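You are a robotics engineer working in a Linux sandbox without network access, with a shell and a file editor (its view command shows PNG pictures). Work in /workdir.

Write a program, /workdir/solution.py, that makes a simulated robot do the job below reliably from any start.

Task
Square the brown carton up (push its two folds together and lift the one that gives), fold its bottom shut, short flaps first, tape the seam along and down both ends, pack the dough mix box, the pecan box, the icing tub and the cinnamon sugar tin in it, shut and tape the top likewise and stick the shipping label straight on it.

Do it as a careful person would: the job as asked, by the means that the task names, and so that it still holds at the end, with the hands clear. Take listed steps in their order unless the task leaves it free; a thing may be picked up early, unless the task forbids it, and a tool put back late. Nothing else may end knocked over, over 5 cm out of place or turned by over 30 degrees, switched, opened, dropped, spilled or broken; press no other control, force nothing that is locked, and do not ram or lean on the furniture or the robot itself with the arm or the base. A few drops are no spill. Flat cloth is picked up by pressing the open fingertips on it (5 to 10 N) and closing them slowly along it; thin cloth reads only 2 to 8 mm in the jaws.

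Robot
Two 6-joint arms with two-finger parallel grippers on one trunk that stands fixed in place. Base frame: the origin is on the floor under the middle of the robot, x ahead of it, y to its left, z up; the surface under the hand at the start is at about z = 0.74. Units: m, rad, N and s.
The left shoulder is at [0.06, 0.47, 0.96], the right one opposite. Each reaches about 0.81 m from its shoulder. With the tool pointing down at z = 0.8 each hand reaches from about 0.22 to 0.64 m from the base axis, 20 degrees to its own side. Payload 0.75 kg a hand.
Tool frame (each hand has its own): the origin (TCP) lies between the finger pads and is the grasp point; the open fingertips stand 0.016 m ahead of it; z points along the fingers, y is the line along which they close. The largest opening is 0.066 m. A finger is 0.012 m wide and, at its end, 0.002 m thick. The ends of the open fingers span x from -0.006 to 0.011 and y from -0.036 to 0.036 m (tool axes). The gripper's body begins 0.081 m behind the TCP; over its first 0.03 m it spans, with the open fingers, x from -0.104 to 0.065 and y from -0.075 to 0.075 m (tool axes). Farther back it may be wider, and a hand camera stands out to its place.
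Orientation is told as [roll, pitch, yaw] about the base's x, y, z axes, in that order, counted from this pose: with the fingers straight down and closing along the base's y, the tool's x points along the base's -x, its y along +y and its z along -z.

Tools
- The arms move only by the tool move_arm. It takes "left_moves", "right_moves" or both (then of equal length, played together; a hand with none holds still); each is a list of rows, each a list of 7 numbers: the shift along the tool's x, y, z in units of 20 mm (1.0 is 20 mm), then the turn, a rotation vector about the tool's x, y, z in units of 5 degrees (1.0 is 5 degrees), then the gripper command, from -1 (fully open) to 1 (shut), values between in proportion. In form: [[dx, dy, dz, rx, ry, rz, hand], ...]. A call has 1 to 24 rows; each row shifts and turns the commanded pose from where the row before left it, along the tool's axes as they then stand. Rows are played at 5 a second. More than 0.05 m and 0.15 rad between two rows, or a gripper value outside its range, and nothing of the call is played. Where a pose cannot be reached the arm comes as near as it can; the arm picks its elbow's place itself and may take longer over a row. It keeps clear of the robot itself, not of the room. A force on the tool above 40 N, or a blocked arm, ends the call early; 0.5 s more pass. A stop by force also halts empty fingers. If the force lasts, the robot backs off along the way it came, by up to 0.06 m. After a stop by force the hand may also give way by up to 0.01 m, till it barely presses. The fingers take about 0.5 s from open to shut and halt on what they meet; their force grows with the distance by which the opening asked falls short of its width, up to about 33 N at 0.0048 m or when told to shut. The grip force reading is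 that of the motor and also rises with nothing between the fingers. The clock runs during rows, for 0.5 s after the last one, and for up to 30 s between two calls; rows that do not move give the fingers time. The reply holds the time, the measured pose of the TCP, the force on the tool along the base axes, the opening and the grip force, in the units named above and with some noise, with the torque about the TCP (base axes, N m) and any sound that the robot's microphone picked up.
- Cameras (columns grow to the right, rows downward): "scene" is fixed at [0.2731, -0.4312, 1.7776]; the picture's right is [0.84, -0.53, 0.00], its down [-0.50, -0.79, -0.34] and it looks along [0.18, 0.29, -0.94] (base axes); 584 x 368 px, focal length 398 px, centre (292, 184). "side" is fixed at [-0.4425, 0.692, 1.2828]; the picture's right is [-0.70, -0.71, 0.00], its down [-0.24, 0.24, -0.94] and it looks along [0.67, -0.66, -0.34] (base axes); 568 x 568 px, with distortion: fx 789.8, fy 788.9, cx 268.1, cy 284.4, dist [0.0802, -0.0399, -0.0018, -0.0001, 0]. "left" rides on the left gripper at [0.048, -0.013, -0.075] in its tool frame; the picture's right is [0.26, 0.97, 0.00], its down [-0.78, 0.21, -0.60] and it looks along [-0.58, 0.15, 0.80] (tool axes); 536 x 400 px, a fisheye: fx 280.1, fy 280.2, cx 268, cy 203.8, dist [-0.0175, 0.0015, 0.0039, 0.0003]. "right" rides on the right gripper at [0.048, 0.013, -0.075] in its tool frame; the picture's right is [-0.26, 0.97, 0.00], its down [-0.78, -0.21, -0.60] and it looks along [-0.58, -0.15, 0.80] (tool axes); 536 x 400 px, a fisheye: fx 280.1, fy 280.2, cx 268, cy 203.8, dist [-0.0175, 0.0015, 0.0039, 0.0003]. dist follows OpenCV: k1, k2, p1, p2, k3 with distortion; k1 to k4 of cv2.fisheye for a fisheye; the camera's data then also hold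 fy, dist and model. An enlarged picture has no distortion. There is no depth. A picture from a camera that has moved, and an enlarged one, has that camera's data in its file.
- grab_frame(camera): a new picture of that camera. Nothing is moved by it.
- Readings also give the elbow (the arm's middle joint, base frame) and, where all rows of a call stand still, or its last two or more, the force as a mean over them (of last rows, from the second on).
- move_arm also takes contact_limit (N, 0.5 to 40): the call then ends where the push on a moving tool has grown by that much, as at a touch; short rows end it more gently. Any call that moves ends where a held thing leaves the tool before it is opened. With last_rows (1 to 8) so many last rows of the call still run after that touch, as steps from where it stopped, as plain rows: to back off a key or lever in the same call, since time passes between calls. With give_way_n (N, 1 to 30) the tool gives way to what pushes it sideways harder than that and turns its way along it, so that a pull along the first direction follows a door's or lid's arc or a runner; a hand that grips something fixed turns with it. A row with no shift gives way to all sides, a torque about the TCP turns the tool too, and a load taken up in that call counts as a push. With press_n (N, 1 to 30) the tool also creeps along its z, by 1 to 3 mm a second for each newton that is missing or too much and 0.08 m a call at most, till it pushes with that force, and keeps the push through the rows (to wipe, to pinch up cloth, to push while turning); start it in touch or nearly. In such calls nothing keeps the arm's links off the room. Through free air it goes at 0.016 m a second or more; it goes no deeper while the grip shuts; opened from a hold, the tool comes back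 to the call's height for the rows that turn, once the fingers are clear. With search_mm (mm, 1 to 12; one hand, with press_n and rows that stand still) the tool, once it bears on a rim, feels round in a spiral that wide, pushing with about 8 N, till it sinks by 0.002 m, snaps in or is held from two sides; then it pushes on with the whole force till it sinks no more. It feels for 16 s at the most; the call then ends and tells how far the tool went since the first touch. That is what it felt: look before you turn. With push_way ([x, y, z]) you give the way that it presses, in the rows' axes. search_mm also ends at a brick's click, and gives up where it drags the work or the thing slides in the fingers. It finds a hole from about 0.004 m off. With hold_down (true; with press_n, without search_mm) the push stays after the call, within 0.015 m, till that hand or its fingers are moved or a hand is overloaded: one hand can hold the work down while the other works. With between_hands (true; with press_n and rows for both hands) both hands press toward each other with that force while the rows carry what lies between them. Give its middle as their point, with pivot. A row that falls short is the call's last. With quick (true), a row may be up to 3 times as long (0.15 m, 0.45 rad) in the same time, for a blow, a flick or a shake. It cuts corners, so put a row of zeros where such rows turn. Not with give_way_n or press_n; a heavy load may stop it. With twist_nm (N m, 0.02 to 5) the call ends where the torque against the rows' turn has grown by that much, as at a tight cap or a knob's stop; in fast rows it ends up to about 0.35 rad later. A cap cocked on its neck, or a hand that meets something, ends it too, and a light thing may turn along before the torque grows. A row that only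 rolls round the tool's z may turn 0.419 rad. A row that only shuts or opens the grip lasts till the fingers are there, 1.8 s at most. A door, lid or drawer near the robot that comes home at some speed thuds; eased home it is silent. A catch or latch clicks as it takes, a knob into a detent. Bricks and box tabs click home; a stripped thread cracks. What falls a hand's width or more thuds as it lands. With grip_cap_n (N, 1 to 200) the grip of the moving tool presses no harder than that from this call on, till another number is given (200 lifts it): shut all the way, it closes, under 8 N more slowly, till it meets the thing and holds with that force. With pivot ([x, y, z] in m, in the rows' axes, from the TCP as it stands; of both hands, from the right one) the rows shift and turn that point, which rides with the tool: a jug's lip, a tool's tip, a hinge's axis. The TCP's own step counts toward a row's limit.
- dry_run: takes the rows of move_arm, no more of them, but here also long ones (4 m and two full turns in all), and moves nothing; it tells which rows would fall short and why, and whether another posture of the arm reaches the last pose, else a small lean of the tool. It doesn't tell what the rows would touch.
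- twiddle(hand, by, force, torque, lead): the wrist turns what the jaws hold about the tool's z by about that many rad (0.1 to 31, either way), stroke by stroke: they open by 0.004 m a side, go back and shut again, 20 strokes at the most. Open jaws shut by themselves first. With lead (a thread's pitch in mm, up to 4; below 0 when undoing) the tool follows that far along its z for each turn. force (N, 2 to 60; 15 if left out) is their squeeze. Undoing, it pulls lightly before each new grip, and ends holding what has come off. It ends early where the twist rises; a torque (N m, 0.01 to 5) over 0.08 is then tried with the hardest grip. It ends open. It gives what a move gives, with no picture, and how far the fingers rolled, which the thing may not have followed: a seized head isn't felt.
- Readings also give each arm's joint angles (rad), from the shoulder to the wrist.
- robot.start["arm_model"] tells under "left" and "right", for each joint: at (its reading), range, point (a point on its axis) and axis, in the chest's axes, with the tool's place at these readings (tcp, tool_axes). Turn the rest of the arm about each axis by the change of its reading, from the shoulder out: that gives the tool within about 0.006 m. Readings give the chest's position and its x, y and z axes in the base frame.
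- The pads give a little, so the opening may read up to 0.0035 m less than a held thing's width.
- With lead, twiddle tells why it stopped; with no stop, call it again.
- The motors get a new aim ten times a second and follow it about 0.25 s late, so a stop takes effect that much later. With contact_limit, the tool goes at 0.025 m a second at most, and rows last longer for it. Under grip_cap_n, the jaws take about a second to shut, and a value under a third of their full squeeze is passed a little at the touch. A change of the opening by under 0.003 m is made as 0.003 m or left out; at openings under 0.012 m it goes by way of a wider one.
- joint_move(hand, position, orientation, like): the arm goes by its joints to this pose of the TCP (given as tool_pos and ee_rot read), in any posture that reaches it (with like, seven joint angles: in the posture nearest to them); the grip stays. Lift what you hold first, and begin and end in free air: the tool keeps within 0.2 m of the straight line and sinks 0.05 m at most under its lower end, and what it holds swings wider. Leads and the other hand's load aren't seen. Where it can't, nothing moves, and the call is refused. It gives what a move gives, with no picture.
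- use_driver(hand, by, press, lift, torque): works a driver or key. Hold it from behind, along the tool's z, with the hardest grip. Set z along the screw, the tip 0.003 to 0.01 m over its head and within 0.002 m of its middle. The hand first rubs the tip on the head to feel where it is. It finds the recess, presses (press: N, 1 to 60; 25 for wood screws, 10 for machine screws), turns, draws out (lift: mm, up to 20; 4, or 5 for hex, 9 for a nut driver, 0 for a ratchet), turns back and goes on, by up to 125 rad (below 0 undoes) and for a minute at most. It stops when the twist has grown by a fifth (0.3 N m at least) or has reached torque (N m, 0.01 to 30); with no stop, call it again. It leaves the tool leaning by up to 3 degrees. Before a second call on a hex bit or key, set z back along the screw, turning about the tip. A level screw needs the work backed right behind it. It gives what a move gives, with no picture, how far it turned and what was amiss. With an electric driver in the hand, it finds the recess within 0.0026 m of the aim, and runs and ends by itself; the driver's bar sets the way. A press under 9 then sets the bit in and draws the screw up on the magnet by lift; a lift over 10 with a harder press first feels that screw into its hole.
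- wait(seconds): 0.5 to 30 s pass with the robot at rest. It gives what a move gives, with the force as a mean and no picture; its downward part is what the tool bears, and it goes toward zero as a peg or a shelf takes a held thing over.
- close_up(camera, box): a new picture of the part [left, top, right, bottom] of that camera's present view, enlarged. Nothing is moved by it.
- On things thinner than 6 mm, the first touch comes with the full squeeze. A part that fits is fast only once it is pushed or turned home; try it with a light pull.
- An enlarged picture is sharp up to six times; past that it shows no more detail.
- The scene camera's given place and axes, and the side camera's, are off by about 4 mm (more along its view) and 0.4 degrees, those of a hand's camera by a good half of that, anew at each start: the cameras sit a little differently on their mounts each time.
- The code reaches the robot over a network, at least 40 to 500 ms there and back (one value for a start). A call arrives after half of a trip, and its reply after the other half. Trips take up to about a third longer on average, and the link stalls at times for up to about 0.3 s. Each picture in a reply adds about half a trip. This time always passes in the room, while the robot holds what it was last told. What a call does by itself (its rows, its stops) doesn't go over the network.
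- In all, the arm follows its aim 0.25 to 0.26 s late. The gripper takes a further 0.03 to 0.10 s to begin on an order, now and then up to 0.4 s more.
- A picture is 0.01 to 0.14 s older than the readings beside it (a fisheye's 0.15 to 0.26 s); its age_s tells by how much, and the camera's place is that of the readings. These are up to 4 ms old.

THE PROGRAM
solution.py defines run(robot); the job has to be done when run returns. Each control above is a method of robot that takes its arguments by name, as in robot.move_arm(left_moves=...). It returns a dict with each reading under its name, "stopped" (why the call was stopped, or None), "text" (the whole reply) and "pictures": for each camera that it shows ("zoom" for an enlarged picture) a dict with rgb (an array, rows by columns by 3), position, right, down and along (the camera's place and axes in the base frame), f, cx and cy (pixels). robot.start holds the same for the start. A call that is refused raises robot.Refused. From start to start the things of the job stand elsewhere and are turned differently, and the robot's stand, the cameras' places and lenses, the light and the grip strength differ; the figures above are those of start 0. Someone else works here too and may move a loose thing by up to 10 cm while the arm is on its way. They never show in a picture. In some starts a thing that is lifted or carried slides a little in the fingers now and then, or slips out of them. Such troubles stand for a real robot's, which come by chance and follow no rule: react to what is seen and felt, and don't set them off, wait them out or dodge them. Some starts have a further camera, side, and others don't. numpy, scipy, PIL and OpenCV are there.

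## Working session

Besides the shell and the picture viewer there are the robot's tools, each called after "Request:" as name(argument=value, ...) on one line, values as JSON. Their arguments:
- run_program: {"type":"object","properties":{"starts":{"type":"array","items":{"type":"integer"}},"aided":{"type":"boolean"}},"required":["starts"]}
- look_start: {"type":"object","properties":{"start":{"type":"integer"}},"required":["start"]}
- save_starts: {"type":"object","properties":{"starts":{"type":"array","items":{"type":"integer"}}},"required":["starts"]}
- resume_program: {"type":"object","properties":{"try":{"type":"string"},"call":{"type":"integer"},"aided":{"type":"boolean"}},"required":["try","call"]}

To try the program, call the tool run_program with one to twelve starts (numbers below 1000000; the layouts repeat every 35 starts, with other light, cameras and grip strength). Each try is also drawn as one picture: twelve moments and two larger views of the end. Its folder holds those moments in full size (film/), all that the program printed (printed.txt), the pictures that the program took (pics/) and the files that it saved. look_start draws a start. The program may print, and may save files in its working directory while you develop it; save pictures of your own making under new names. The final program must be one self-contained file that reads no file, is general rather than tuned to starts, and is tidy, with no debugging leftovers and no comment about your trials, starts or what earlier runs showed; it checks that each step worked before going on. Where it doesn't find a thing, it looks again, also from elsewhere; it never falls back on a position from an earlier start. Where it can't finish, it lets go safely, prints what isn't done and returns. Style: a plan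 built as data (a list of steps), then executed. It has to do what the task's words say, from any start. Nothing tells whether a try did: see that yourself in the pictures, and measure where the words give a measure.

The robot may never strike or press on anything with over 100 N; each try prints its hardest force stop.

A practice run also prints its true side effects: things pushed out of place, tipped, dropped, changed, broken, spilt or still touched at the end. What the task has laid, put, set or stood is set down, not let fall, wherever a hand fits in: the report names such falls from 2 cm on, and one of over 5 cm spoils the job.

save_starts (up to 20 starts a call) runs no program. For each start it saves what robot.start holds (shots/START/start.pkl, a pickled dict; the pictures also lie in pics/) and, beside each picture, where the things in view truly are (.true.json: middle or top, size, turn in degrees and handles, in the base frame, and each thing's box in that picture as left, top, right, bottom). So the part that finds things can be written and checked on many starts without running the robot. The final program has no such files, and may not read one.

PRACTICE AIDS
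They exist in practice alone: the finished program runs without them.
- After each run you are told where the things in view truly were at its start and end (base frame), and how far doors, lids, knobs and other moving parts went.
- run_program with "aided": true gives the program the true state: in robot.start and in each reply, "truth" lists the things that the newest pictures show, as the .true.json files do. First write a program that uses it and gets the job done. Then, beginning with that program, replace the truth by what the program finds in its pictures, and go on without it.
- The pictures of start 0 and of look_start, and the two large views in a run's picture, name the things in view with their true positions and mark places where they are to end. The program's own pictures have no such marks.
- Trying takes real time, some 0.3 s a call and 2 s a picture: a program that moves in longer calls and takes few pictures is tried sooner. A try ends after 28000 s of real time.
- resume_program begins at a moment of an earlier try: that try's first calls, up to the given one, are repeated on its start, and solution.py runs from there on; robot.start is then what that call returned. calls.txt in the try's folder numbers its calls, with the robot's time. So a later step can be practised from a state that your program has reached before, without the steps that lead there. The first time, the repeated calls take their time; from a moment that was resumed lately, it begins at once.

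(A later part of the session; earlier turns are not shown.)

```bash
cd /workdir && sed -n 520,850p src/f_steps.py && cat src/g_plan.py
```

```text
        raise Unfinished('the %s does not stay in its place' % thing.name)

    def check_grip(self, hand, thing, width):
        if not -0.008 < hand.width - width < 0.005:
            raise Unfinished('the %s is not in the %s hand' % (thing.name, hand.name))

    def pick(self, hand, good, leans):
        """Take one of the goods from where it stands. Returns the tool's axes in the good's frame."""
        arms, height = self.arms, good.size[2] - 0.02
        if hand.weight:
            return self.grasps[good.name]

        def grasp(lean):
            return frame(leaning(vec(1, 0, 0), lean), x=vec(1, 0, 0))

        def plan(foot, facing):
            def path(lean, yaw):
                down = holding(foot + height * UP, turn(UP, facing + yaw) @ grasp(lean), OPEN)
                return [down.but(-0.08 * down.R[:, 2]), down.but(-0.03 * down.R[:, 2]), down, down.but(0.09 * UP, grip=SHUT)]

            yaws = range(0, 360, 30 if good.round else 180)
            return arms.choose(hand, path, [(0.06 * k, lean, yaw) for k, lean in enumerate(leans) for yaw in yaws],
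                               touch=(good.name,), ignore=('carton',) if isinstance(self.box, Sleeve) else (), gap=0.01)

        way = self.reach_for(hand, good, plan)
        self.go(hand, way.poses[1], step=0.012)
        arms.settle(hand)
        self.go(hand, way.poses[2], step=0.008)
        arms.play({hand: [hand.goal.but(grip=SHUT)] * 7}, grip_cap_n=20)
        self.check_grip(hand, good, good.size[1])
        del self.room[good.name]
        R = self.grasps[good.name] = grasp(way.option[0])
        sole = TIP - height * UP @ R
        spots = [vec(x, 0, z) for x in np.linspace(-0.5, 0.5, 3) * (good.size[0] - good.size[1]) for z in (0.026, good.size[2] - 0.024)]
        hand.carry(np.array([(*(sole + spot @ R), good.size[1] / 2) for spot in spots]), good.weight, sole)
        self.go(hand, way.poses[3], step=0.012)
        self.check_grip(hand, good, good.size[1])
        return R

    def put(self, way, good):
        """Go down a way with one of the goods till it stands, let go, and go back up."""
        arms, hand = self.arms, way.hand
        arms.settle(hand, within=0.003)
        self.go(hand, way.poses[1:], step=0.01)
        self.check_grip(hand, good, good.size[1])
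        if arms.feel(hand, -UP, 0.04) is None:
            raise Unfinished('the %s finds nothing to stand on' % good.name)
        hand.carry()
        arms.grip(hand, jaw(good.size[1] + 0.012), grip_cap_n=200)
        self.go(hand, [pose.but(grip=hand.goal.grip) for pose in way.poses[-2::-1]], step=0.015)
        arms.grip(hand, OPEN)

    def relay(self, good):
        """Set one of the goods on the deck, out of the carton's way and within the right hand's reach."""
        left = self.left
        if self.eyes.places[good.name][0][2] == DECK:
            return
        grasp = self.pick(left, good, (15, -15, 25, -25, 35, -35, 45, -45))

        def path(yaw):
            down = holding(good.waiting + 0.012 * UP, turn(UP, yaw) @ grasp, SHUT, offset=left.point)
            return [down.but(0.09 * UP), down.but(0.04 * UP), down]

        way = self.arms.choose(left, path, [(0, yaw) for yaw in range(0, 360, 30)], touch=('stand',), width=good.size[1])
        self.arms.enter(way)
        self.put(way, good)
        self.eyes.note(good, good.waiting, way.option[0])

    def pack(self, good):
        """Set one of the goods into its quarter of the carton, tilted so that the hand keeps to the middle."""
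        hand, (along, across) = self.right, good.berth
        self.park(self.left)
        grasp = self.pick(hand, good, (-12,))

        def path(tilt):
            def pose(part, height):
                R = turn(box.u, -np.sign(across) * tilt * part) @ turn(UP, box.facing + 90 * np.sign(along)) @ grasp
                return holding(box.at(along * (0.6 + 0.4 * part), across * part, height - WALL), R, SHUT, offset=hand.point)

            box = self.box
            return [pose(0.3, WALL + FLAP + 0.03), pose(0.5, 0.14), pose(1, 0.09), pose(1, 0.026)]

        def plan():
            return [self.arms.choose(hand, path, choices((12, 15, 9)), touch=('carton',), gap=0.005, width=good.size[1])]

        self.seen = not self.attempt
        self.put(*self.approach(plan), good)
        see('packed', 'scene')

    def fetch_gun(self):
        """Take the tape gun by its handle, and let it swing in the fingers till it hangs against its stop."""
        arms, hand = self.arms, self.right

        def plan(foot, facing):
            def path(skew, roll, slant):
                R = turn(UP, facing + skew) @ turn(vec(1, 0, 0), roll) @ gun_grasp(slant)
                grasp = holding(foot + turn(UP, facing) @ GUN_GRIP + 0.029 * UP, R, jaw(0.05), offset=PADS)
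                return [grasp.but(0.09 * UP, grip=OPEN), grasp.but(0.05 * UP), grasp, grasp.but(0.04 * UP, grip=SHUT),
                        grasp.but(0.16 * UP, grip=SHUT)]

            return arms.choose(hand, path, choices((0, -7, 7, -14, 14), (0, -6, 6), (15, 5)), touch=('table', GUN.name), gap=0.01)

        if hand.weight:
            return
        way = self.gun_way = self.reach_for(hand, GUN, plan)
        note('gun', way)
        self.go(hand, way.poses[1:3], step=0.01)
        arms.settle(hand)
        arms.play({hand: [hand.goal.but(grip=SHUT)] * 6})
        self.check_grip(hand, GUN, 0.023)
        self.go(hand, way.poses[3:], step=0.012)
        del self.room[GUN.name]
        self.carry_gun()
        self.go(hand, hand.goal.but(0.14 * UP, R=hand.goal.R @ turn(vec(0, 1, 0), 35)))
        arms.play({hand: [hand.goal] * 10}, grip_cap_n=14)
        arms.grip(hand, SHUT, grip_cap_n=200)
        self.check_grip(hand, GUN, 0.023)
        see('gun', P=hand.p)

    def carry_gun(self):
        grasp = gun_grasp(GUN_SLANT)
        self.right.carry(np.column_stack([(GUN_BALLS[:, :3] - GUN_GRIP) @ grasp + PADS, GUN_BALLS[:, 3]]), GUN_WEIGHT,
                         (GUN_ROLLER - GUN_GRIP) @ grasp + PADS)

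    def tape(self):
        """Hold the long flaps shut, and run the gun up one end, along the seam and down the other end."""
        arms, left, right = self.arms, self.left, self.right
        if not self.holding_shut:
            self.look()
            self.hold_shut(0)
            self.holding_shut = True
        box = self.box
        u, v, end, shift = box.u, box.v, HALF_LONG + 0.014, GUN_ASIDE * box.v
        idle, asides = [], [0.011, -0.022, 0.033, -0.044, 0.022]

        def fingertip(lean, away):
            toward = heading(box.facing + away)
            R = frame(leaning(toward, lean), x=toward)
            return [holding(box.at(0.06, 0.064, up), R, SHUT) for up in (0.04, -0.002)]

        def roller(along, up, tilt, push=NO_PUSH):
            R = turn(u, -GUN_DROOP) @ frame(-v, x=turn(v, tilt) @ -UP) @ gun_grasp(GUN_SLANT)
            return holding(box.at(along, 0, up) + shift, R, SHUT, push, right.point)

        def on_top(along):
            return along, 0.014, np.interp(along, (-end, -0.04, 0.08), (first, middle, -30))

        def stroke(*tilts):
            nonlocal first, middle, last
            first, middle, last = tilts
            return ([roller(-end - 0.005, 0.028, first), roller(-end - 0.025, 0.01, first), roller(-end - 0.025, -0.038, first),
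                     roller(-end + 0.02, -0.038, first)] + [roller(*on_top(a)) for a in np.linspace(-0.11, end + 0.015, 7)]
                    + [roller(end, 0, last), roller(end - 0.02, -0.045, last), roller(end + 0.03, -0.045, last + 15),
                       roller(end + 0.06, 0.05, last + 25)])

        def press(station, push, follow=0.8):
            """Press the roller on at a station, and let the track follow the surface. Tells whether tape was drawn."""
            arms.heard = ''
            self.go(right, roller(*station, push), step=0.006, spin=3)
            shift[:] -= follow * unit(push) * (unit(push) @ right.lag()) if follow else 0
            drawn = arms.heard.count('rip')
            tell('%.3f %.3f' % station[:2])
            return drawn

        def lay(stations, push, enough=np.inf):
            """Roll along stations; where no tape is drawn for a while, go back and try beside the track."""
            while stations:
                idle.append(stations.pop(0))
                if press(idle[-1], push):
                    idle[:-1], enough = [], enough - 1
                elif len(idle) > 3 and enough > 0:
                    if not asides:
                        raise Unfinished('the tape does not stick')
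                    self.go(right, right.goal.but(-0.008 * unit(push), push=NO_PUSH), step=0.006)
                    shift[:] += asides.pop(0) * v
                    self.go(right, roller(*idle[0]).but(-0.008 * unit(push)), step=0.01)
                    stations[:0], idle[:] = idle, []

        first = middle = last = 0
        rules = dict(ignore=('flaps', 'carton'))
        bracer = arms.choose(left, fingertip, choices((48, 42, 55), (45, 55, 35, 65)), gap=0.005, **rules)
        runner = arms.choose(right, stroke, choices((-4, -12), (-15, -22), (-70, -62)), width=0.022, **rules)
        note('tape', bracer, runner)
        stroke(*runner.option)
        arms.enter(runner)
        self.go(right, runner.poses[0])
        arms.settle(right)
        self.go(right, runner.poses[1:3], step=0.015)
        self.go(left, left.goal.but(push=-50 * UP - 2 * u))
        reached = arms.feel(right, u, 0.06)
        if reached is None:
            raise Unfinished('the roller does not meet the carton')
        shift += u * (reached - 0.025)
        lay([(-end, -0.038, first)] * 4, 9.5 * u, 1)
        idle.clear()
        lay([(-end, up, first) for up in (-0.029, -0.02, -0.01, 0)], 9.5 * u, 1)
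        press((-end + 0.004, 0.018, first), 4 * u, 0)
        press((-end + 0.016, 0.019, first), NO_PUSH, 0)
        press(on_top(-0.12), -22 * UP)
        idle.clear()
        lay([on_top(along) for along in np.arange(-0.12, -0.03, 0.014)], -22 * UP)
        self.holding_shut = False
        self.go(left, left.goal.but(0.05 * UP, push=NO_PUSH), step=0.015)
        arms.grip(left, SHUT)
        self.go(left, bracer.poses, step=0.015)
        lay([on_top(along) for along in np.arange(-0.022, 0.07, 0.014)], -22 * UP)
        self.go(left, left.goal.but(push=-50 * UP + 2 * u))
        for along in np.arange(0.07, 0.17, 0.006):
            press(on_top(along), -22 * UP, 0)
            if right.lag()[2] > 0.005:
                break
            shift[2] -= 0.5 * right.lag()[2]
        drawn = sum(press((along, up, tilt), push, 0) for up, tilt, push in (
            (0.008, -40, -10 * UP - 2 * u), (0.004, -50, -4 * UP - 4 * u), (0.002, -60, -7 * u)))
        drawn += sum(press((along, 0.002, last), -9.5 * u) for _ in range(2))
        idle.clear()
        lay([(along, up, last) for up in (0.002, -0.008, -0.018, -0.026)], -9.5 * u, 2 - drawn)
        self.go(right, [roller(along + out, up, tilt) for out, up, tilt in (
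            (0.02, -0.026, last), (0.04, -0.026, -50), (0.06, -0.02, -45), (0.07, 0.09, -45))], step=0.012)
        self.go(left, bracer.poses[0].but(0.05 * UP), step=0.015)
        tell('off')
        self.park(left, right)
        if not self.eyes.taped(box):
            raise Unfinished('the seam is not taped all along')

    def return_gun(self):
        """Lay the tape gun back where it was taken from."""
        arms, hand, way = self.arms, self.right, self.gun_way
        if hand.weight:
            arms.travel(hand, way.q[4])
            self.go(hand, way.poses[3], step=0.01)
            self.go(hand, way.poses[2].but(0.003 * UP, grip=SHUT), step=0.005)
            hand.carry()
            arms.grip(hand, jaw(0.05))
            self.go(hand, way.poses[1::-1], step=0.01)
        self.eyes.again(GUN, hand)

    def fetch_label(self):
        """Pinch the label's free end with the left hand, and peel it off the feeder."""
        arms, hand = self.arms, self.left

        def plan(foot, facing):
            def path(skew, side, pitch):
                back, rise = -heading(facing), 0.024 * np.sin(pitch * DEG)
                at = holding(foot + turn(UP, facing) @ LABEL_GRIP, turn(UP, facing) @ label_grasp(skew, side, pitch), jaw(0.03))
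                return ([at.but(0.06 * UP - 0.05 * at.R[:, 2], grip=OPEN), at.but(0.02 * back), at, at.but(rise * UP, grip=SHUT)]
                        + [at.but(up * UP + out * back, grip=SHUT) for up, out in ((0.03, 0), (0.055, 0.02), (0.1, 0.04), (0.16, 0.04))])

            return arms.choose(hand, path, options, touch=(FEEDER.name,), gap=0.01)

        if len(hand.load):
            return
        self.look()
        holds = arms.ways(hand, self.laying, choices((0, 12, 24, -12, 36, -24, -36, -48, -60), (1, -1), (25,)), **LAYING)
        options = [(2 - hold.merit + cost, *hold.option[:2], pitch) for hold in holds for cost, pitch in choices((20, 30, 40))]
        self.park(self.right)
        way = self.reach_for(hand, FEEDER, plan)
        note('label', way)
        for pose in way.poses[1:3]:
            self.go(hand, pose, step=0.008)
            arms.settle(hand)
        arms.play({hand: [way.poses[3]] * 4})
        see('pinched', 'scene', hand.p, 0.12)
        hold = self.grasps['label'] = way.option[:2]
        hand.carry(np.array([(*(TIP + vec(ahead, 0, -0.3 * ahead) @ label_grasp(*hold, 0)), 0.04) for ahead in (0.03, 0.07)]))
        self.go(hand, way.poses[4:], step=0.005)
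        self.seen = True

    def laying(self, skew, side, pitch, turned=0, shift=0):
        """The left hand's way with the label: down on an arc round its far end, and back out."""
        R = turn(UP, self.box.facing - 90 + turned) @ label_grasp(skew, side, pitch)
        return [holding(self.box.at(0.043 + along, LABEL_ACROSS, up) + shift, R, SHUT) for along, up in (
            (-0.018, 0.14), (-0.018, 0.09), (-0.018, 0.062), (-0.008, 0.04), (-0.002, 0.02), (0.05, 0.02), (0.06, 0.08))]

    def lay_label(self):
        """Line the label up over the near flap, lower its far end onto it, lay the rest down, and slip the finger out."""
        arms, hand = self.arms, self.left
        options = [(cost, *self.grasps['label'], pitch) for cost, pitch in choices((25, 30, 20, 35))]
        way, = self.approach(lambda: [arms.choose(hand, self.laying, options, **LAYING)])
        box, turned, shift = self.box, 0, np.zeros(3)
        for _ in range(4):
            poses = self.laying(*way.option, turned, shift)
            self.go(hand, poses[1], step=0.01)
            arms.settle(hand)
            meant = box.at(0.039, LABEL_ACROSS, 0.096)
            found = self.eyes.label(meant, box.facing - 90, 36)
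            if found is None:
                hand.carry()
                raise Unfinished('the label is not in the hand')
            off, askew = meant - found[0], box.facing - 90 - found[1]
            if abs(askew) < 1.5 and np.linalg.norm(off) < 0.003:
                break
            turned, shift = turned + askew, shift + off
        self.go(hand, poses[2:5], step=0.005)
        see('laid', 'scene', box.c, 0.16)
        hand.carry()
        arms.grip(hand, jaw(0.012))
        self.go(hand, poses[5].but(grip=hand.goal.grip), step=0.004)
        self.go(hand, poses[6].but(grip=hand.goal.grip))

    def smooth_label(self):
        """Press the label on from end to end, and check that it is straight."""
        arms, hand = self.arms, self.right

        def path(lean, side):
            box = self.box
            R = frame(leaning(-box.u, lean), x=side * box.u)
            return [holding(box.at(along, LABEL_ACROSS, up), R, jaw(0.04)) for along, up in (
                (-0.038, 0.08), (-0.038, 0.016), (0, 0.016), (0.038, 0.016), (0.038, 0.08))]

        way, = self.approach(lambda: [arms.choose(hand, path, choices((15, 25, 5, 35), (1, -1)), touch=('carton', 'flaps'))])
        for pose in way.poses[1:4]:
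            self.go(hand, pose, step=0.01)
            arms.settle(hand, within=0.003)
            if arms.feel(hand, -UP, 0.026) is None:
                raise Unfinished('the label is not felt')
            self.go(hand, [hand.goal.but(push=-10 * UP)] * 5)
            see('pressed', None)
            self.go(hand, pose, step=0.01)
        self.go(hand, way.poses[4])
        self.park(*arms.hands)
        found = self.eyes.label(self.box.at(0.057, LABEL_ACROSS, 0.005), self.box.facing - 90, 0)
        if found is None or abs(found[1] + 90 - self.box.facing) > 6:
            raise Unfinished('the label does not lie straight on the carton')


PLAN = [('look round', (Job.survey,)),
        *(('set the %s aside' % good.name, (Job.relay, good)) for good in GOODS),
        ('square the carton', (Job.unfold,), (Job.overbend,)),
        ('stand it bottom up', (Job.stand_up, FACING)),
        ('fold the bottom', (Job.fold_short,), (Job.fold_long,)),
        ('tape the bottom', (Job.look,), (Job.fetch_gun,), (Job.tape,)),
        ('return the gun', (Job.return_gun,)),
        ('swivel', (Job.swivel,)),
        ('tip over', (Job.tip_over,)),
        ('stand it top up', (Job.stand_up, FACING)),
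        ('open the top wide', (Job.splay,)),
        *(('pack the %s' % good.name, (Job.pack, good)) for good in GOODS),
        ('fold the top', (Job.fold_short,), (Job.fold_long,)),
        ('tape the top', (Job.look,), (Job.fetch_gun,), (Job.tape,)),
        ('return the gun', (Job.return_gun,)),
        ('stick the label on', (Job.fetch_label,), (Job.lay_label,)),
        ('press the label down', (Job.smooth_label,))]
```

```bash
cd /workdir && cat src/b_arms.py src/c_room.py src/d_carton.py
```

```text
class Unfinished(Exception):
    """A step could not be completed."""


OPEN, SHUT = -1.0, 1.0
NO_PUSH, NO_LOAD = np.zeros(3), np.zeros((0, 4))
TIP = vec(0.004, 0, 0.016)
STIFFNESS = vec(68, 900, 900, 100, 400, 40)
MOST_GIVE = 0.075
STICTION = vec(2, 0, 7, 4, 4.5, 2.5) / 1000, vec(0, 27, 0, 0, 0, 0) / 1000
SAG = vec(0, 4, 7, 0, 0, 0) / 1000, vec(0, 30, 0, 0, 0, 0) / 1000


def jaw(width):
    """The gripper command for an opening."""
    return float(np.clip(1 - 2 * width / 0.066, -1, 1))


class Pose:
    """A wanted place and axes of a tool, with its grip (None: as it is) and the force it is to exert."""

    def __init__(self, p, R, grip=None, push=NO_PUSH):
        self.p, self.R, self.grip, self.push = np.array(p, float), np.array(R, float), grip, np.array(push, float)

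    def but(self, shift=0.0, **changes):
        return Pose(**{**vars(self), 'p': self.p + shift, **changes})

    def toward(self, other, part):
        return Pose(self.p + (other.p - self.p) * part, self.R @ rotmat(rotvec(self.R.T @ other.R) * part),
                    self.grip if other.grip is None else other.grip, self.push + (other.push - self.push) * part)


def holding(point, R, grip=None, push=NO_PUSH, offset=TIP):
    """The pose that brings the fingertips, or another point given in the tool's frame, to a point of the room."""
    return Pose(point - R @ offset, R, grip, push)


class Hand:
    """One arm: its readings, the pose it is meant to have, and the command that makes up for its soft joints."""

    def __init__(self, name, start):
        self.name, self.side = name, 1 if name == 'left' else -1
        self.carry()
        self.nominal = self.chain = Chain(start['arm_model'][name], np.array(start['chest position']))
        self.read(start)
        self.goal, self.goal_q = Pose(self.p, self.R, OPEN), self.q
        self.aim_p, self.aim_R = self.p, TOOL_DOWN
        self.way, self.trim = np.zeros(6), np.zeros(6)

    def carry(self, load=NO_LOAD, weight=0, point=(0, 0, 0)):
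        """Tell what is held: balls that fill it, its weight and the point that does its work, in the tool's frame."""
        self.load, self.weight, self.point = load, weight, vec(*point)

    def lag(self):
        """How far the working point is behind its wanted place."""
        return self.goal.p - self.p + (self.goal.R - self.R) @ self.point

    def read(self, reply):
        n = self.name
        R = Rotation.from_euler('xyz', reply[n + '_ee_rot']).as_matrix() @ TOOL_DOWN
        self.q = self.nominal.nearest(reply[n + '_tool_pos'], R, np.array(reply[n + '_joint angles'])[JOINTS])[0]
        self.p, self.R = self.chain.forward(self.q)[:2]
        self.force = np.array(reply[n + '_ft_force'])
        self.width = reply[n + '_gripper_width']

    def halted(self):
        self.aim_p, self.aim_R = self.nominal.forward(self.q)[:2]
        self.goal, self.goal_q = Pose(self.p, self.R, self.goal.grip), self.q

    def give(self, point, force):
        """How far beyond a point the soft first joint has to be sent, to exert a force there."""
        arm = (point - self.chain.shoulder) * (1, 1, 0)
        return np.linalg.norm(arm) * abs(np.cross(arm, force)[2]) / STIFFNESS[0]

    def command(self, pose, q):
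        """The joint angles to ask for, so that the arm comes to rest in a pose."""
        change = q - self.goal_q
        self.way = np.clip(self.way + change / 0.002, -1, 1)
        self.trim = self.trim * np.exp(-np.abs(change).max() / 0.5)
        self.goal, self.goal_q = pose, q
        strain = self.chain.torques(q, pose.push / max(1, self.give(pose.p, pose.push) / MOST_GIVE), self.point)
        if self.weight:
            strain += self.chain.torques(q, self.weight * UP, self.load[:, :3].mean(0))
        strain /= STIFFNESS
        out = np.linalg.norm((pose.p - 0.15 * pose.R[:, 2] - self.chain.shoulder)[:2])
        return q + (STICTION[0] + STICTION[1] * out) * self.way - SAG[0] - SAG[1] * out + self.trim + strain

    def row(self, pose):
        """The row of move_arm that leads on to a pose."""
        p, R, _, _ = self.nominal.forward(self.command(pose, self.chain.nearest(pose.p, pose.R, self.goal_q)[0]))
        shift, twist = self.aim_R.T @ (p - self.aim_p), rotvec(self.aim_R.T @ R)
        part = 1 / max(1, np.linalg.norm(shift) / 0.049, np.linalg.norm(twist) / 0.148)
        self.aim_p, self.aim_R = self.aim_p + self.aim_R @ shift * part, self.aim_R @ rotmat(twist * part)
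        return [float(v) for v in (*shift * part / 0.02, *twist * part / (5 * DEG), pose.grip)]

    def correct(self):
        """Take the present lag of the joints into the next commands."""
        lag = self.goal_q - self.q
        self.way = np.where(np.abs(lag) > 0.002, np.sign(lag), self.way)
        self.trim = np.clip(self.trim + lag, -0.06, 0.06)


class Arms:
    """Moves the hands through poses given in the base frame."""

    def __init__(self, robot):
        self.robot = robot
        self.left, self.right = self.hands = Hand('left', robot.start), Hand('right', robot.start)
        self.reply, self.heard = robot.start, ''

    def take(self, reply):
        self.reply = reply
        self.heard += ' '.join(line for line in reply['text'].split('\n') if line.startswith('heard'))
        for hand in self.hands:
            hand.read(reply)
        return reply['stopped'] or ('out of reach' if 'out of reach' in reply['text'] else None)

    def play(self, paths, **options):
        """Play equally long lists of poses, one pose a row. Returns why it was stopped, if it was."""
        for first in range(0, len(next(iter(paths.values()))), 24):
            rows = {hand.name + '_moves': [hand.row(pose) for pose in path[first:first + 24]]
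                    for hand, path in paths.items()}
            stopped = self.take(self.robot.move_arm(**rows, **options))
            if stopped:
                for hand in self.hands:
                    hand.halted()
                return stopped
        return None

    def jump(self, hand, q):
        """Go to a posture by the joints. Tells whether the robot found a way."""
        before = copy.copy(hand)
        q = hand.command(Pose(*hand.chain.forward(q)[:2], hand.goal.grip), q)
        hand.aim_p, hand.aim_R, _, _ = hand.nominal.forward(q)
        angles = Rotation.from_matrix(hand.aim_R @ TOOL_DOWN.T).as_euler('xyz')
        try:
            stopped = self.take(self.robot.joint_move(hand=hand.name, position=hand.aim_p.tolist(),
                                                      orientation=angles.tolist(), like=np.insert(q, 2, 0).tolist()))
        except self.robot.Refused:
            vars(hand).update(vars(before))
            return False
        if stopped:
            for each in self.hands:
                each.halted()
            raise Unfinished('the %s arm was stopped on its way: %s' % (hand.name, stopped))
        return True

    def move(self, left=None, right=None, step=0.03, spin=6.0, **options):
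        """Go through waypoints on straight lines; both hands pass theirs together."""
        ways = {h: (w if isinstance(w, list) else [w]) for h, w in zip(self.hands, (left, right)) if w is not None}
        paths = {h: [h.goal] for h in ways}
        for k in range(max(len(w) for w in ways.values())):
            legs = {h: (paths[h][-1], w[min(k, len(w) - 1)]) for h, w in ways.items()}
            n = int(np.ceil(max(max(1, np.linalg.norm(b.p - a.p) / step, np.linalg.norm(b.push - a.push) / 4,
                                    np.linalg.norm(rotvec(a.R.T @ b.R)) / (spin * DEG)) for a, b in legs.values())))
            for h, (a, b) in legs.items():
                paths[h] += [a.toward(b, i / n) for i in range(1, n + 1)]
        return self.play({h: path[1:] for h, path in paths.items()}, **options)

    def go(self, hand, way, **options):
        return self.move(**{hand.name: way}, **options)

    def settle(self, *hands, within=0.002):
        """Bring hands that are in free air onto their poses."""
        for _ in range(3):
            off = [h for h in hands if np.linalg.norm(h.lag()) > within]
            if not off:
                return
            for hand in off:
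                hand.correct()
            self.play({h: [h.goal] for h in off})

    def feel(self, hand, way, most):
        """Creep along a direction till the hand comes no farther. Returns how far it got, or None."""
        give = (hand.chain.torques(hand.q, way, hand.point) ** 2 / STIFFNESS).sum()
        stride, margin = np.clip(8 * give, 0.0015, 0.004), np.clip(6 * give, 0.001, 0.0028)
        first, lag = hand.goal, []
        for gone in np.arange(stride, most + stride, stride):
            if self.go(hand, first.but(way * gone)):
                return (hand.p - first.p) @ way
            lag.append(hand.lag() @ way)
            if lag[-1] - min(lag) > margin:
                gone -= lag[-1] - min(lag)
                self.go(hand, first.but(way * gone))
                return gone
        return None

    def grip(self, hand, value, **options):
        return self.play({hand: [hand.goal.but(grip=value)] * 2}, **options)

    def wait(self, seconds):
        self.take(self.robot.wait(seconds=seconds))


TABLE = 0.74
FINGER_BALLS = np.array([(0, 1, 15, 1), (9, 1, 15, 1), (-1, 4, 2, 4), (9, 4, 2, 4), (-4, 7, -12, 7), (9, 7, -12, 7),
                         (-8, 10, -28, 10), (10, 10, -28, 10), (-11, 13, -45, 13), (11, 13, -45, 13),
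                         (-11, 13, -66, 13), (11, 13, -66, 13)]) / 1000
BODY_BALLS = np.array([(x, y, -90, 14) for x in (-17, 17) for y in (-62, -37, -12, 12, 37, 62)]
                      + [(52, 17, -82, 17), (-90, 0, -118, 28), (-55, 0, -120, 22)]
                      + [(0, 0, z, 38) for z in (-130, -165, -200)]) / 1000
CUBE = np.array(list(itertools.product((-1, 1), repeat=3)))
DRUM = np.array([heading(angle) + end * UP for angle in range(0, 360, 20) for end in (-1, 1)])
BRACKET, BODY = 6 + 13, 6 + len(BODY_BALLS)


class Block:
    """A piece of the room: a box, or a drum that stands in that box."""

    def __init__(self, centre, size, R=np.eye(3), drum=False):
        self.centre, self.half, self.R, self.drum = np.array(centre, float), np.array(size, float) / 2, R, drum

    def moved(self, foot, facing):
        return Block(foot + turn(UP, facing) @ self.centre, 2 * self.half, turn(UP, facing) @ self.R, self.drum)

    def corners(self):
        return self.centre + ((DRUM if self.drum else CUBE) * self.half) @ self.R.T

    def distance(self, points):
        d = (points - self.centre) @ self.R
        if self.drum:
            d[..., 0], d[..., 1] = np.hypot(d[..., 0], d[..., 1]), 0
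        d = np.abs(d) - self.half
        return np.linalg.norm(np.maximum(d, 0), axis=-1) + np.minimum(d.max(-1), 0)


def balls(hand, q, width):
    """Centres and radii of balls that fill the forearm, the hand's body, the fingers and the load, in this order."""
    p, R, wrist, elbow = hand.chain.forward(q)
    own = np.vstack([BODY_BALLS * vec(1, -hand.side, 1, 1), FINGER_BALLS, FINGER_BALLS * vec(1, -1, 1, 1), hand.load])
    spread = np.repeat((0, 0.5, -0.5, 0), (len(BODY_BALLS), len(FINGER_BALLS), len(FINGER_BALLS), len(hand.load)))
    places = own[:, :3] + np.multiply.outer(np.multiply.outer(width, spread), (0, 1, 0))
    along = np.linspace(0.15, 1, 6)[:, None]
    centres = np.concatenate([wrist[..., None, :] + along * (elbow - wrist)[..., None, :],
                              p[..., None, :] + places @ np.swapaxes(R, -1, -2)], -2)
    return centres, np.concatenate([np.full(6, 0.04), own[:, 3]])


def route(free, start, goal, low, high, detour):
    """Postures that lead from start to goal by free straight legs, found by growing two trees."""
    chance = np.random.default_rng(detour)
    trees = [[start]], [[goal]]
    found = [start, goal] if not detour and free(start, goal) else None
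    for k in range(1500):
        if found:
            break
        mine, others = trees[k % 2], trees[1 - k % 2]
        aim = np.clip(start + (goal - start) * chance.random() + chance.normal(0, 0.25 + k / 600, 6), low, high)
        base = min(mine, key=lambda way: np.abs(way[-1] - aim).sum())
        aim = base[-1] + (aim - base[-1]) * chance.uniform(0.3, 1)
        if abs(aim[4]) > 0.15 and free(base[-1], aim):
            mine.append(base + [aim])
            meet = min(others, key=lambda way: np.abs(way[-1] - aim).sum())
            if free(aim, meet[-1]):
                found = (mine[-1] + meet[::-1])[::1 - 2 * (k % 2)]
    if not found:
        return None
    way, k = [], 0
    while k < len(found) - 1:
        k = next(j for j in range(len(found) - 1, k, -1) if j == k + 1 or not detour and free(found[k], found[j]))
        way.append(found[k])
    return way


class Way:
    """Poses of one hand that it can go through, with the choice that gave them, their joint angles and openings."""

    def __init__(self, hand, option, poses, q, widths, merit):
        self.hand, self.option, self.poses, self.q, self.widths, self.merit = hand, option, poses, q, widths, merit


class Mover(Arms):
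    """Arms that know the room: they pick ways that they can follow, and travel around things."""

    def __init__(self, robot):
        super().__init__(robot)
        self.room = {'table': [Block((0.7, 0, TABLE - 0.1), (1.1, 3, 0.2))],
                     'stand': [Block((-0.13, 0, 0.73), (0.6, 1.5, 0.2))]}

    def other(self, hand):
        return self.left if hand is self.right else self.right

    def gaps(self, hand, q, width, touch=(), ignore=()):
        """The least gap to the room; the fingers and the load may meet what is to be touched."""
        centres, radii = balls(hand, q, width)
        base = Block(hand.chain.shoulder - 0.05 * UP, (0.16, 0.16, 0.24))
        bracket = np.linalg.norm(centres[..., :6, :] - centres[..., BRACKET:BRACKET + 1, :], axis=-1).min(-1)
        gaps = [(base.distance(centres[..., 6:, :]) - radii[6:]).min(-1), 2 * (bracket - 0.066)]
        for name, blocks in self.room.items():
            n = BODY if name in touch else None
            gaps += [(b.distance(centres[..., :n, :]) - radii[:n]).min(-1) for b in blocks if name not in ignore]
        return np.min(gaps, axis=0)

    def ways(self, hand, make, options, touch=(), ignore=(), width=0.0, gap=0.02):
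        """The ways that the hand can follow, best first. Each option is a cost followed by arguments for make."""
        paths = [make(*option[1:]) for option in options]
        p, R = (np.array([[getattr(pose, k) for pose in path] for path in paths]) for k in 'pR')
        widths = np.maximum(width, 0.033 * (1 - np.array([[pose.grip for pose in path] for path in paths])))
        found = []
        for flipped in (False, True):
            q, room = hand.chain.inverse(p.reshape(-1, 3), R.reshape(-1, 3, 3), flipped)
            q, room = q.reshape(len(paths), -1, 6), room.reshape(len(paths), -1)
            ease = np.minimum(room - 0.07, np.abs(q[..., 4]) - 0.2).min(1) / 0.2
            smooth = np.abs(np.diff(q, axis=1)).max((1, 2), initial=0) < 1.0
            for k in np.flatnonzero((ease > 0) & smooth):
                clear = self.gaps(hand, q[k], widths[k], touch, ignore).min() / gap
                cost = options[k][0] + 0.02 * np.abs(q[k, 0] - hand.q).max() + 0.3 * flipped
                if clear > 0:
                    merit = min(ease[k], 1) + min(clear, 1) - cost
                    found.append(Way(hand, options[k][1:], paths[k], q[k], widths[k], merit))
        return sorted(found, key=lambda way: -way.merit)

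    def choose(self, hand, make, options, **rules):
        found = self.ways(hand, make, options, **rules)
        if not found:
            raise Unfinished('the %s hand has no free way within its reach' % hand.name)
        return found[0]

    def pair(self, lefts, rights):
        """The best two ways that the hands can go side by side."""
        def merit(ways):
            (a, ra), (b, rb) = (balls(way.hand, way.q, way.widths) for way in ways)
            apart = (np.linalg.norm(a[:, :, None] - b[:, None], axis=-1) - ra[:, None] - rb).min()
            return ways[0].merit + ways[1].merit + min(apart / 0.015, 2) if apart > 0 else -np.inf

        best = max(itertools.product(lefts[:8], rights[:8]), key=merit, default=None)
        if best is None or merit(best) == -np.inf:
            raise Unfinished('the hands have no free way side by side')
        return best

    def legs(self, hand, goal, ignore, detour):
        """Postures that lead to a goal, clear of the room and of the other arm."""
        other = self.other(hand)
        there, sizes = balls(other, other.q, other.width)

        def gaps(q):
            centres, radii = balls(hand, q, hand.width)
            apart = np.linalg.norm(centres[..., None, :] - there, axis=-1) - radii[:, None] - sizes
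            return np.minimum(self.gaps(hand, q, hand.width, ignore=ignore), apart.min((-1, -2)) - 0.01)

        ends = np.array([hand.q, goal])
        at_ends = gaps(ends) - 0.004

        def free(a, b):
            q = np.linspace(a, b, 3 + int(np.abs(b - a) @ vec(20, 20, 15, 8, 8, 6)))
            needed = (at_ends + 0.04 * np.abs(q[:, None] - ends)[..., :3].max(-1)).min(-1)
            return np.all(gaps(q) > np.minimum(needed, 0.035))

        way = route(free, hand.q, goal, hand.chain.low + 0.1, hand.chain.high - 0.1, detour)
        if way is None:
            raise Unfinished('the %s arm finds no free route' % hand.name)
        strides = (1 + detour) * vec(0.6, 0.6, 0.6, 0.3, 0.3, 0.2)
        stops = [q for a, b in zip([hand.q] + way, way) for q in np.linspace(a, b, 2 + int(np.abs(b - a) @ strides))[1:]]
        return [q for q in stops[:-1] if abs(q[4]) > 0.12] + stops[-1:]

    def travel(self, hand, goal, ignore=()):
        """Go to a posture by the joints; where the robot refuses a leg, take another route."""
        for detour in range(5):
            if all(self.jump(hand, q) for q in self.legs(hand, goal, ignore, detour)):
                return
        raise Unfinished('the %s arm refuses every route' % hand.name)

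    def enter(self, *ways):
        """Take up the first pose of each way."""
        for way in ways:
            if way.poses[0].grip != way.hand.goal.grip:
                self.grip(way.hand, way.poses[0].grip)
            self.travel(way.hand, way.q[0])


HALF_LONG, HALF_WIDE, WALL, FLAP = 0.122, 0.087, 0.111, 0.085
LEFT, RIGHT, FAR, NEAR = SIDES = (1, 0), (-1, 0), (0, 1), (0, -1)


def folds(angle):
    """The four folds of the carton's cross-section, from the middle of a long wall: along this wall, and away from it."""
    rise = 0.17 * vec(-np.cos(angle * DEG), np.sin(angle * DEG))
    return np.array([(0.12, 0), (-0.12, 0), rise - (0.12, 0), rise + (0.12, 0)])


class Sleeve:
    """The lying carton: the middle of its lower wall, its heading, the angle it is opened to, and its far flaps' length."""

    RADIUS = 0.33

    def __init__(self, centre, facing, angle, beyond=FLAP):
        self.c, self.facing, self.angle, self.beyond = vec(*centre[:2], TABLE), facing, angle, beyond
        self.v, self.u = heading(facing), heading(facing + 90)

    def at(self, along, up=0.0, across=0.0):
        return self.c + along * self.u + up * UP + across * self.v

    def middle(self):
        return self.at(-0.04, 0.05)

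    def moved(self, shift, turned=0, pivot=0):
        """The carton turned about a place along its lower wall, and shifted to the right."""
        return Sleeve(self.at(pivot) - (pivot + shift) * heading(self.facing + turned + 90), self.facing + turned, self.angle, self.beyond)

    def near(self, other):
        return abs(self.facing - other.facing) < 4 and np.all(np.abs((self.c - other.c) @ np.array([self.u, self.v]).T) < (0.007, 0.012))

    def walls(self):
        corners = [self.at(along, up + 0.004, (self.beyond - FLAP) / 2) for along, up in folds(self.angle)]
        blocks = []
        for a, b in zip(corners, corners[1:] + corners[:1]):
            along = unit(b - a)
            normal = np.cross(self.v, along)
            blocks.append(Block((a + b) / 2 + 0.002 * normal, (WALL + FLAP + self.beyond, np.linalg.norm(b - a), 0.004),
                                np.column_stack([self.v, along, normal])))
        return blocks

    def flaps(self):
        return []


class Carton:
    """The standing carton: the middle of its upper rim, its heading and the angles of its upper flaps (90 is shut)."""

    RADIUS = 0.28

    def __init__(self, centre, facing, angles=(0, 0, 0, 0)):
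        self.c, self.facing, self.angles = np.array(centre, float), facing, dict(zip(SIDES, angles))
        self.v, self.u = heading(facing), heading(facing + 90)
        self.R = np.column_stack([self.v, self.u, UP])

    def at(self, along, across=0.0, up=0.0):
        return self.c + along * self.u + across * self.v + up * UP

    def middle(self):
        return self.at(0, 0, -0.03)

    def near(self, other):
        return abs(self.facing - other.facing) < 5 and np.linalg.norm(self.c - other.c) < 0.012

    def tipped(self):
        """The shut carton, once it is laid on its far wall."""
        return Sleeve(self.at(0, 0.053), self.facing, 90, 0)

    def out(self, side):
        return side[0] * self.u + side[1] * self.v

    def flap(self, side, angle):
        """The middle of a flap's hinge, the direction from there to its edge, and its outer normal."""
        out, cos, sin = self.out(side), np.cos(angle * DEG), np.sin(angle * DEG)
        hinge = self.at(side[0] * HALF_LONG, side[1] * HALF_WIDE, -0.004 * abs(side[0]))
        return hinge, UP * cos - out * sin, out * cos + UP * sin

    def on(self, side, angle, radius, off=0.002):
        hinge, along, normal = self.flap(side, angle)
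        return hinge + radius * along + off * normal

    def walls(self):
        height = self.c[2] - TABLE
        floor = [Block(self.at(0, 0, 0.002 - height), (0.17, 0.24, 0.004), self.R)] * int(height < WALL + FLAP / 2)
        return floor + [Block(self.at(a * HALF_LONG, b * HALF_WIDE, -height / 2),
                              (0.178 if a else 0.004, 0.248 if b else 0.004, height), self.R) for a, b in SIDES]

    def flaps(self):
        blocks = []
        for side, angle in self.angles.items():
            hinge, along, normal = self.flap(side, angle)
            blocks.append(Block(hinge + FLAP / 2 * along, (FLAP, 0.162 if side[0] else 0.24, 0.004),
                                np.column_stack([along, np.cross(normal, along), normal])))
        return blocks
```

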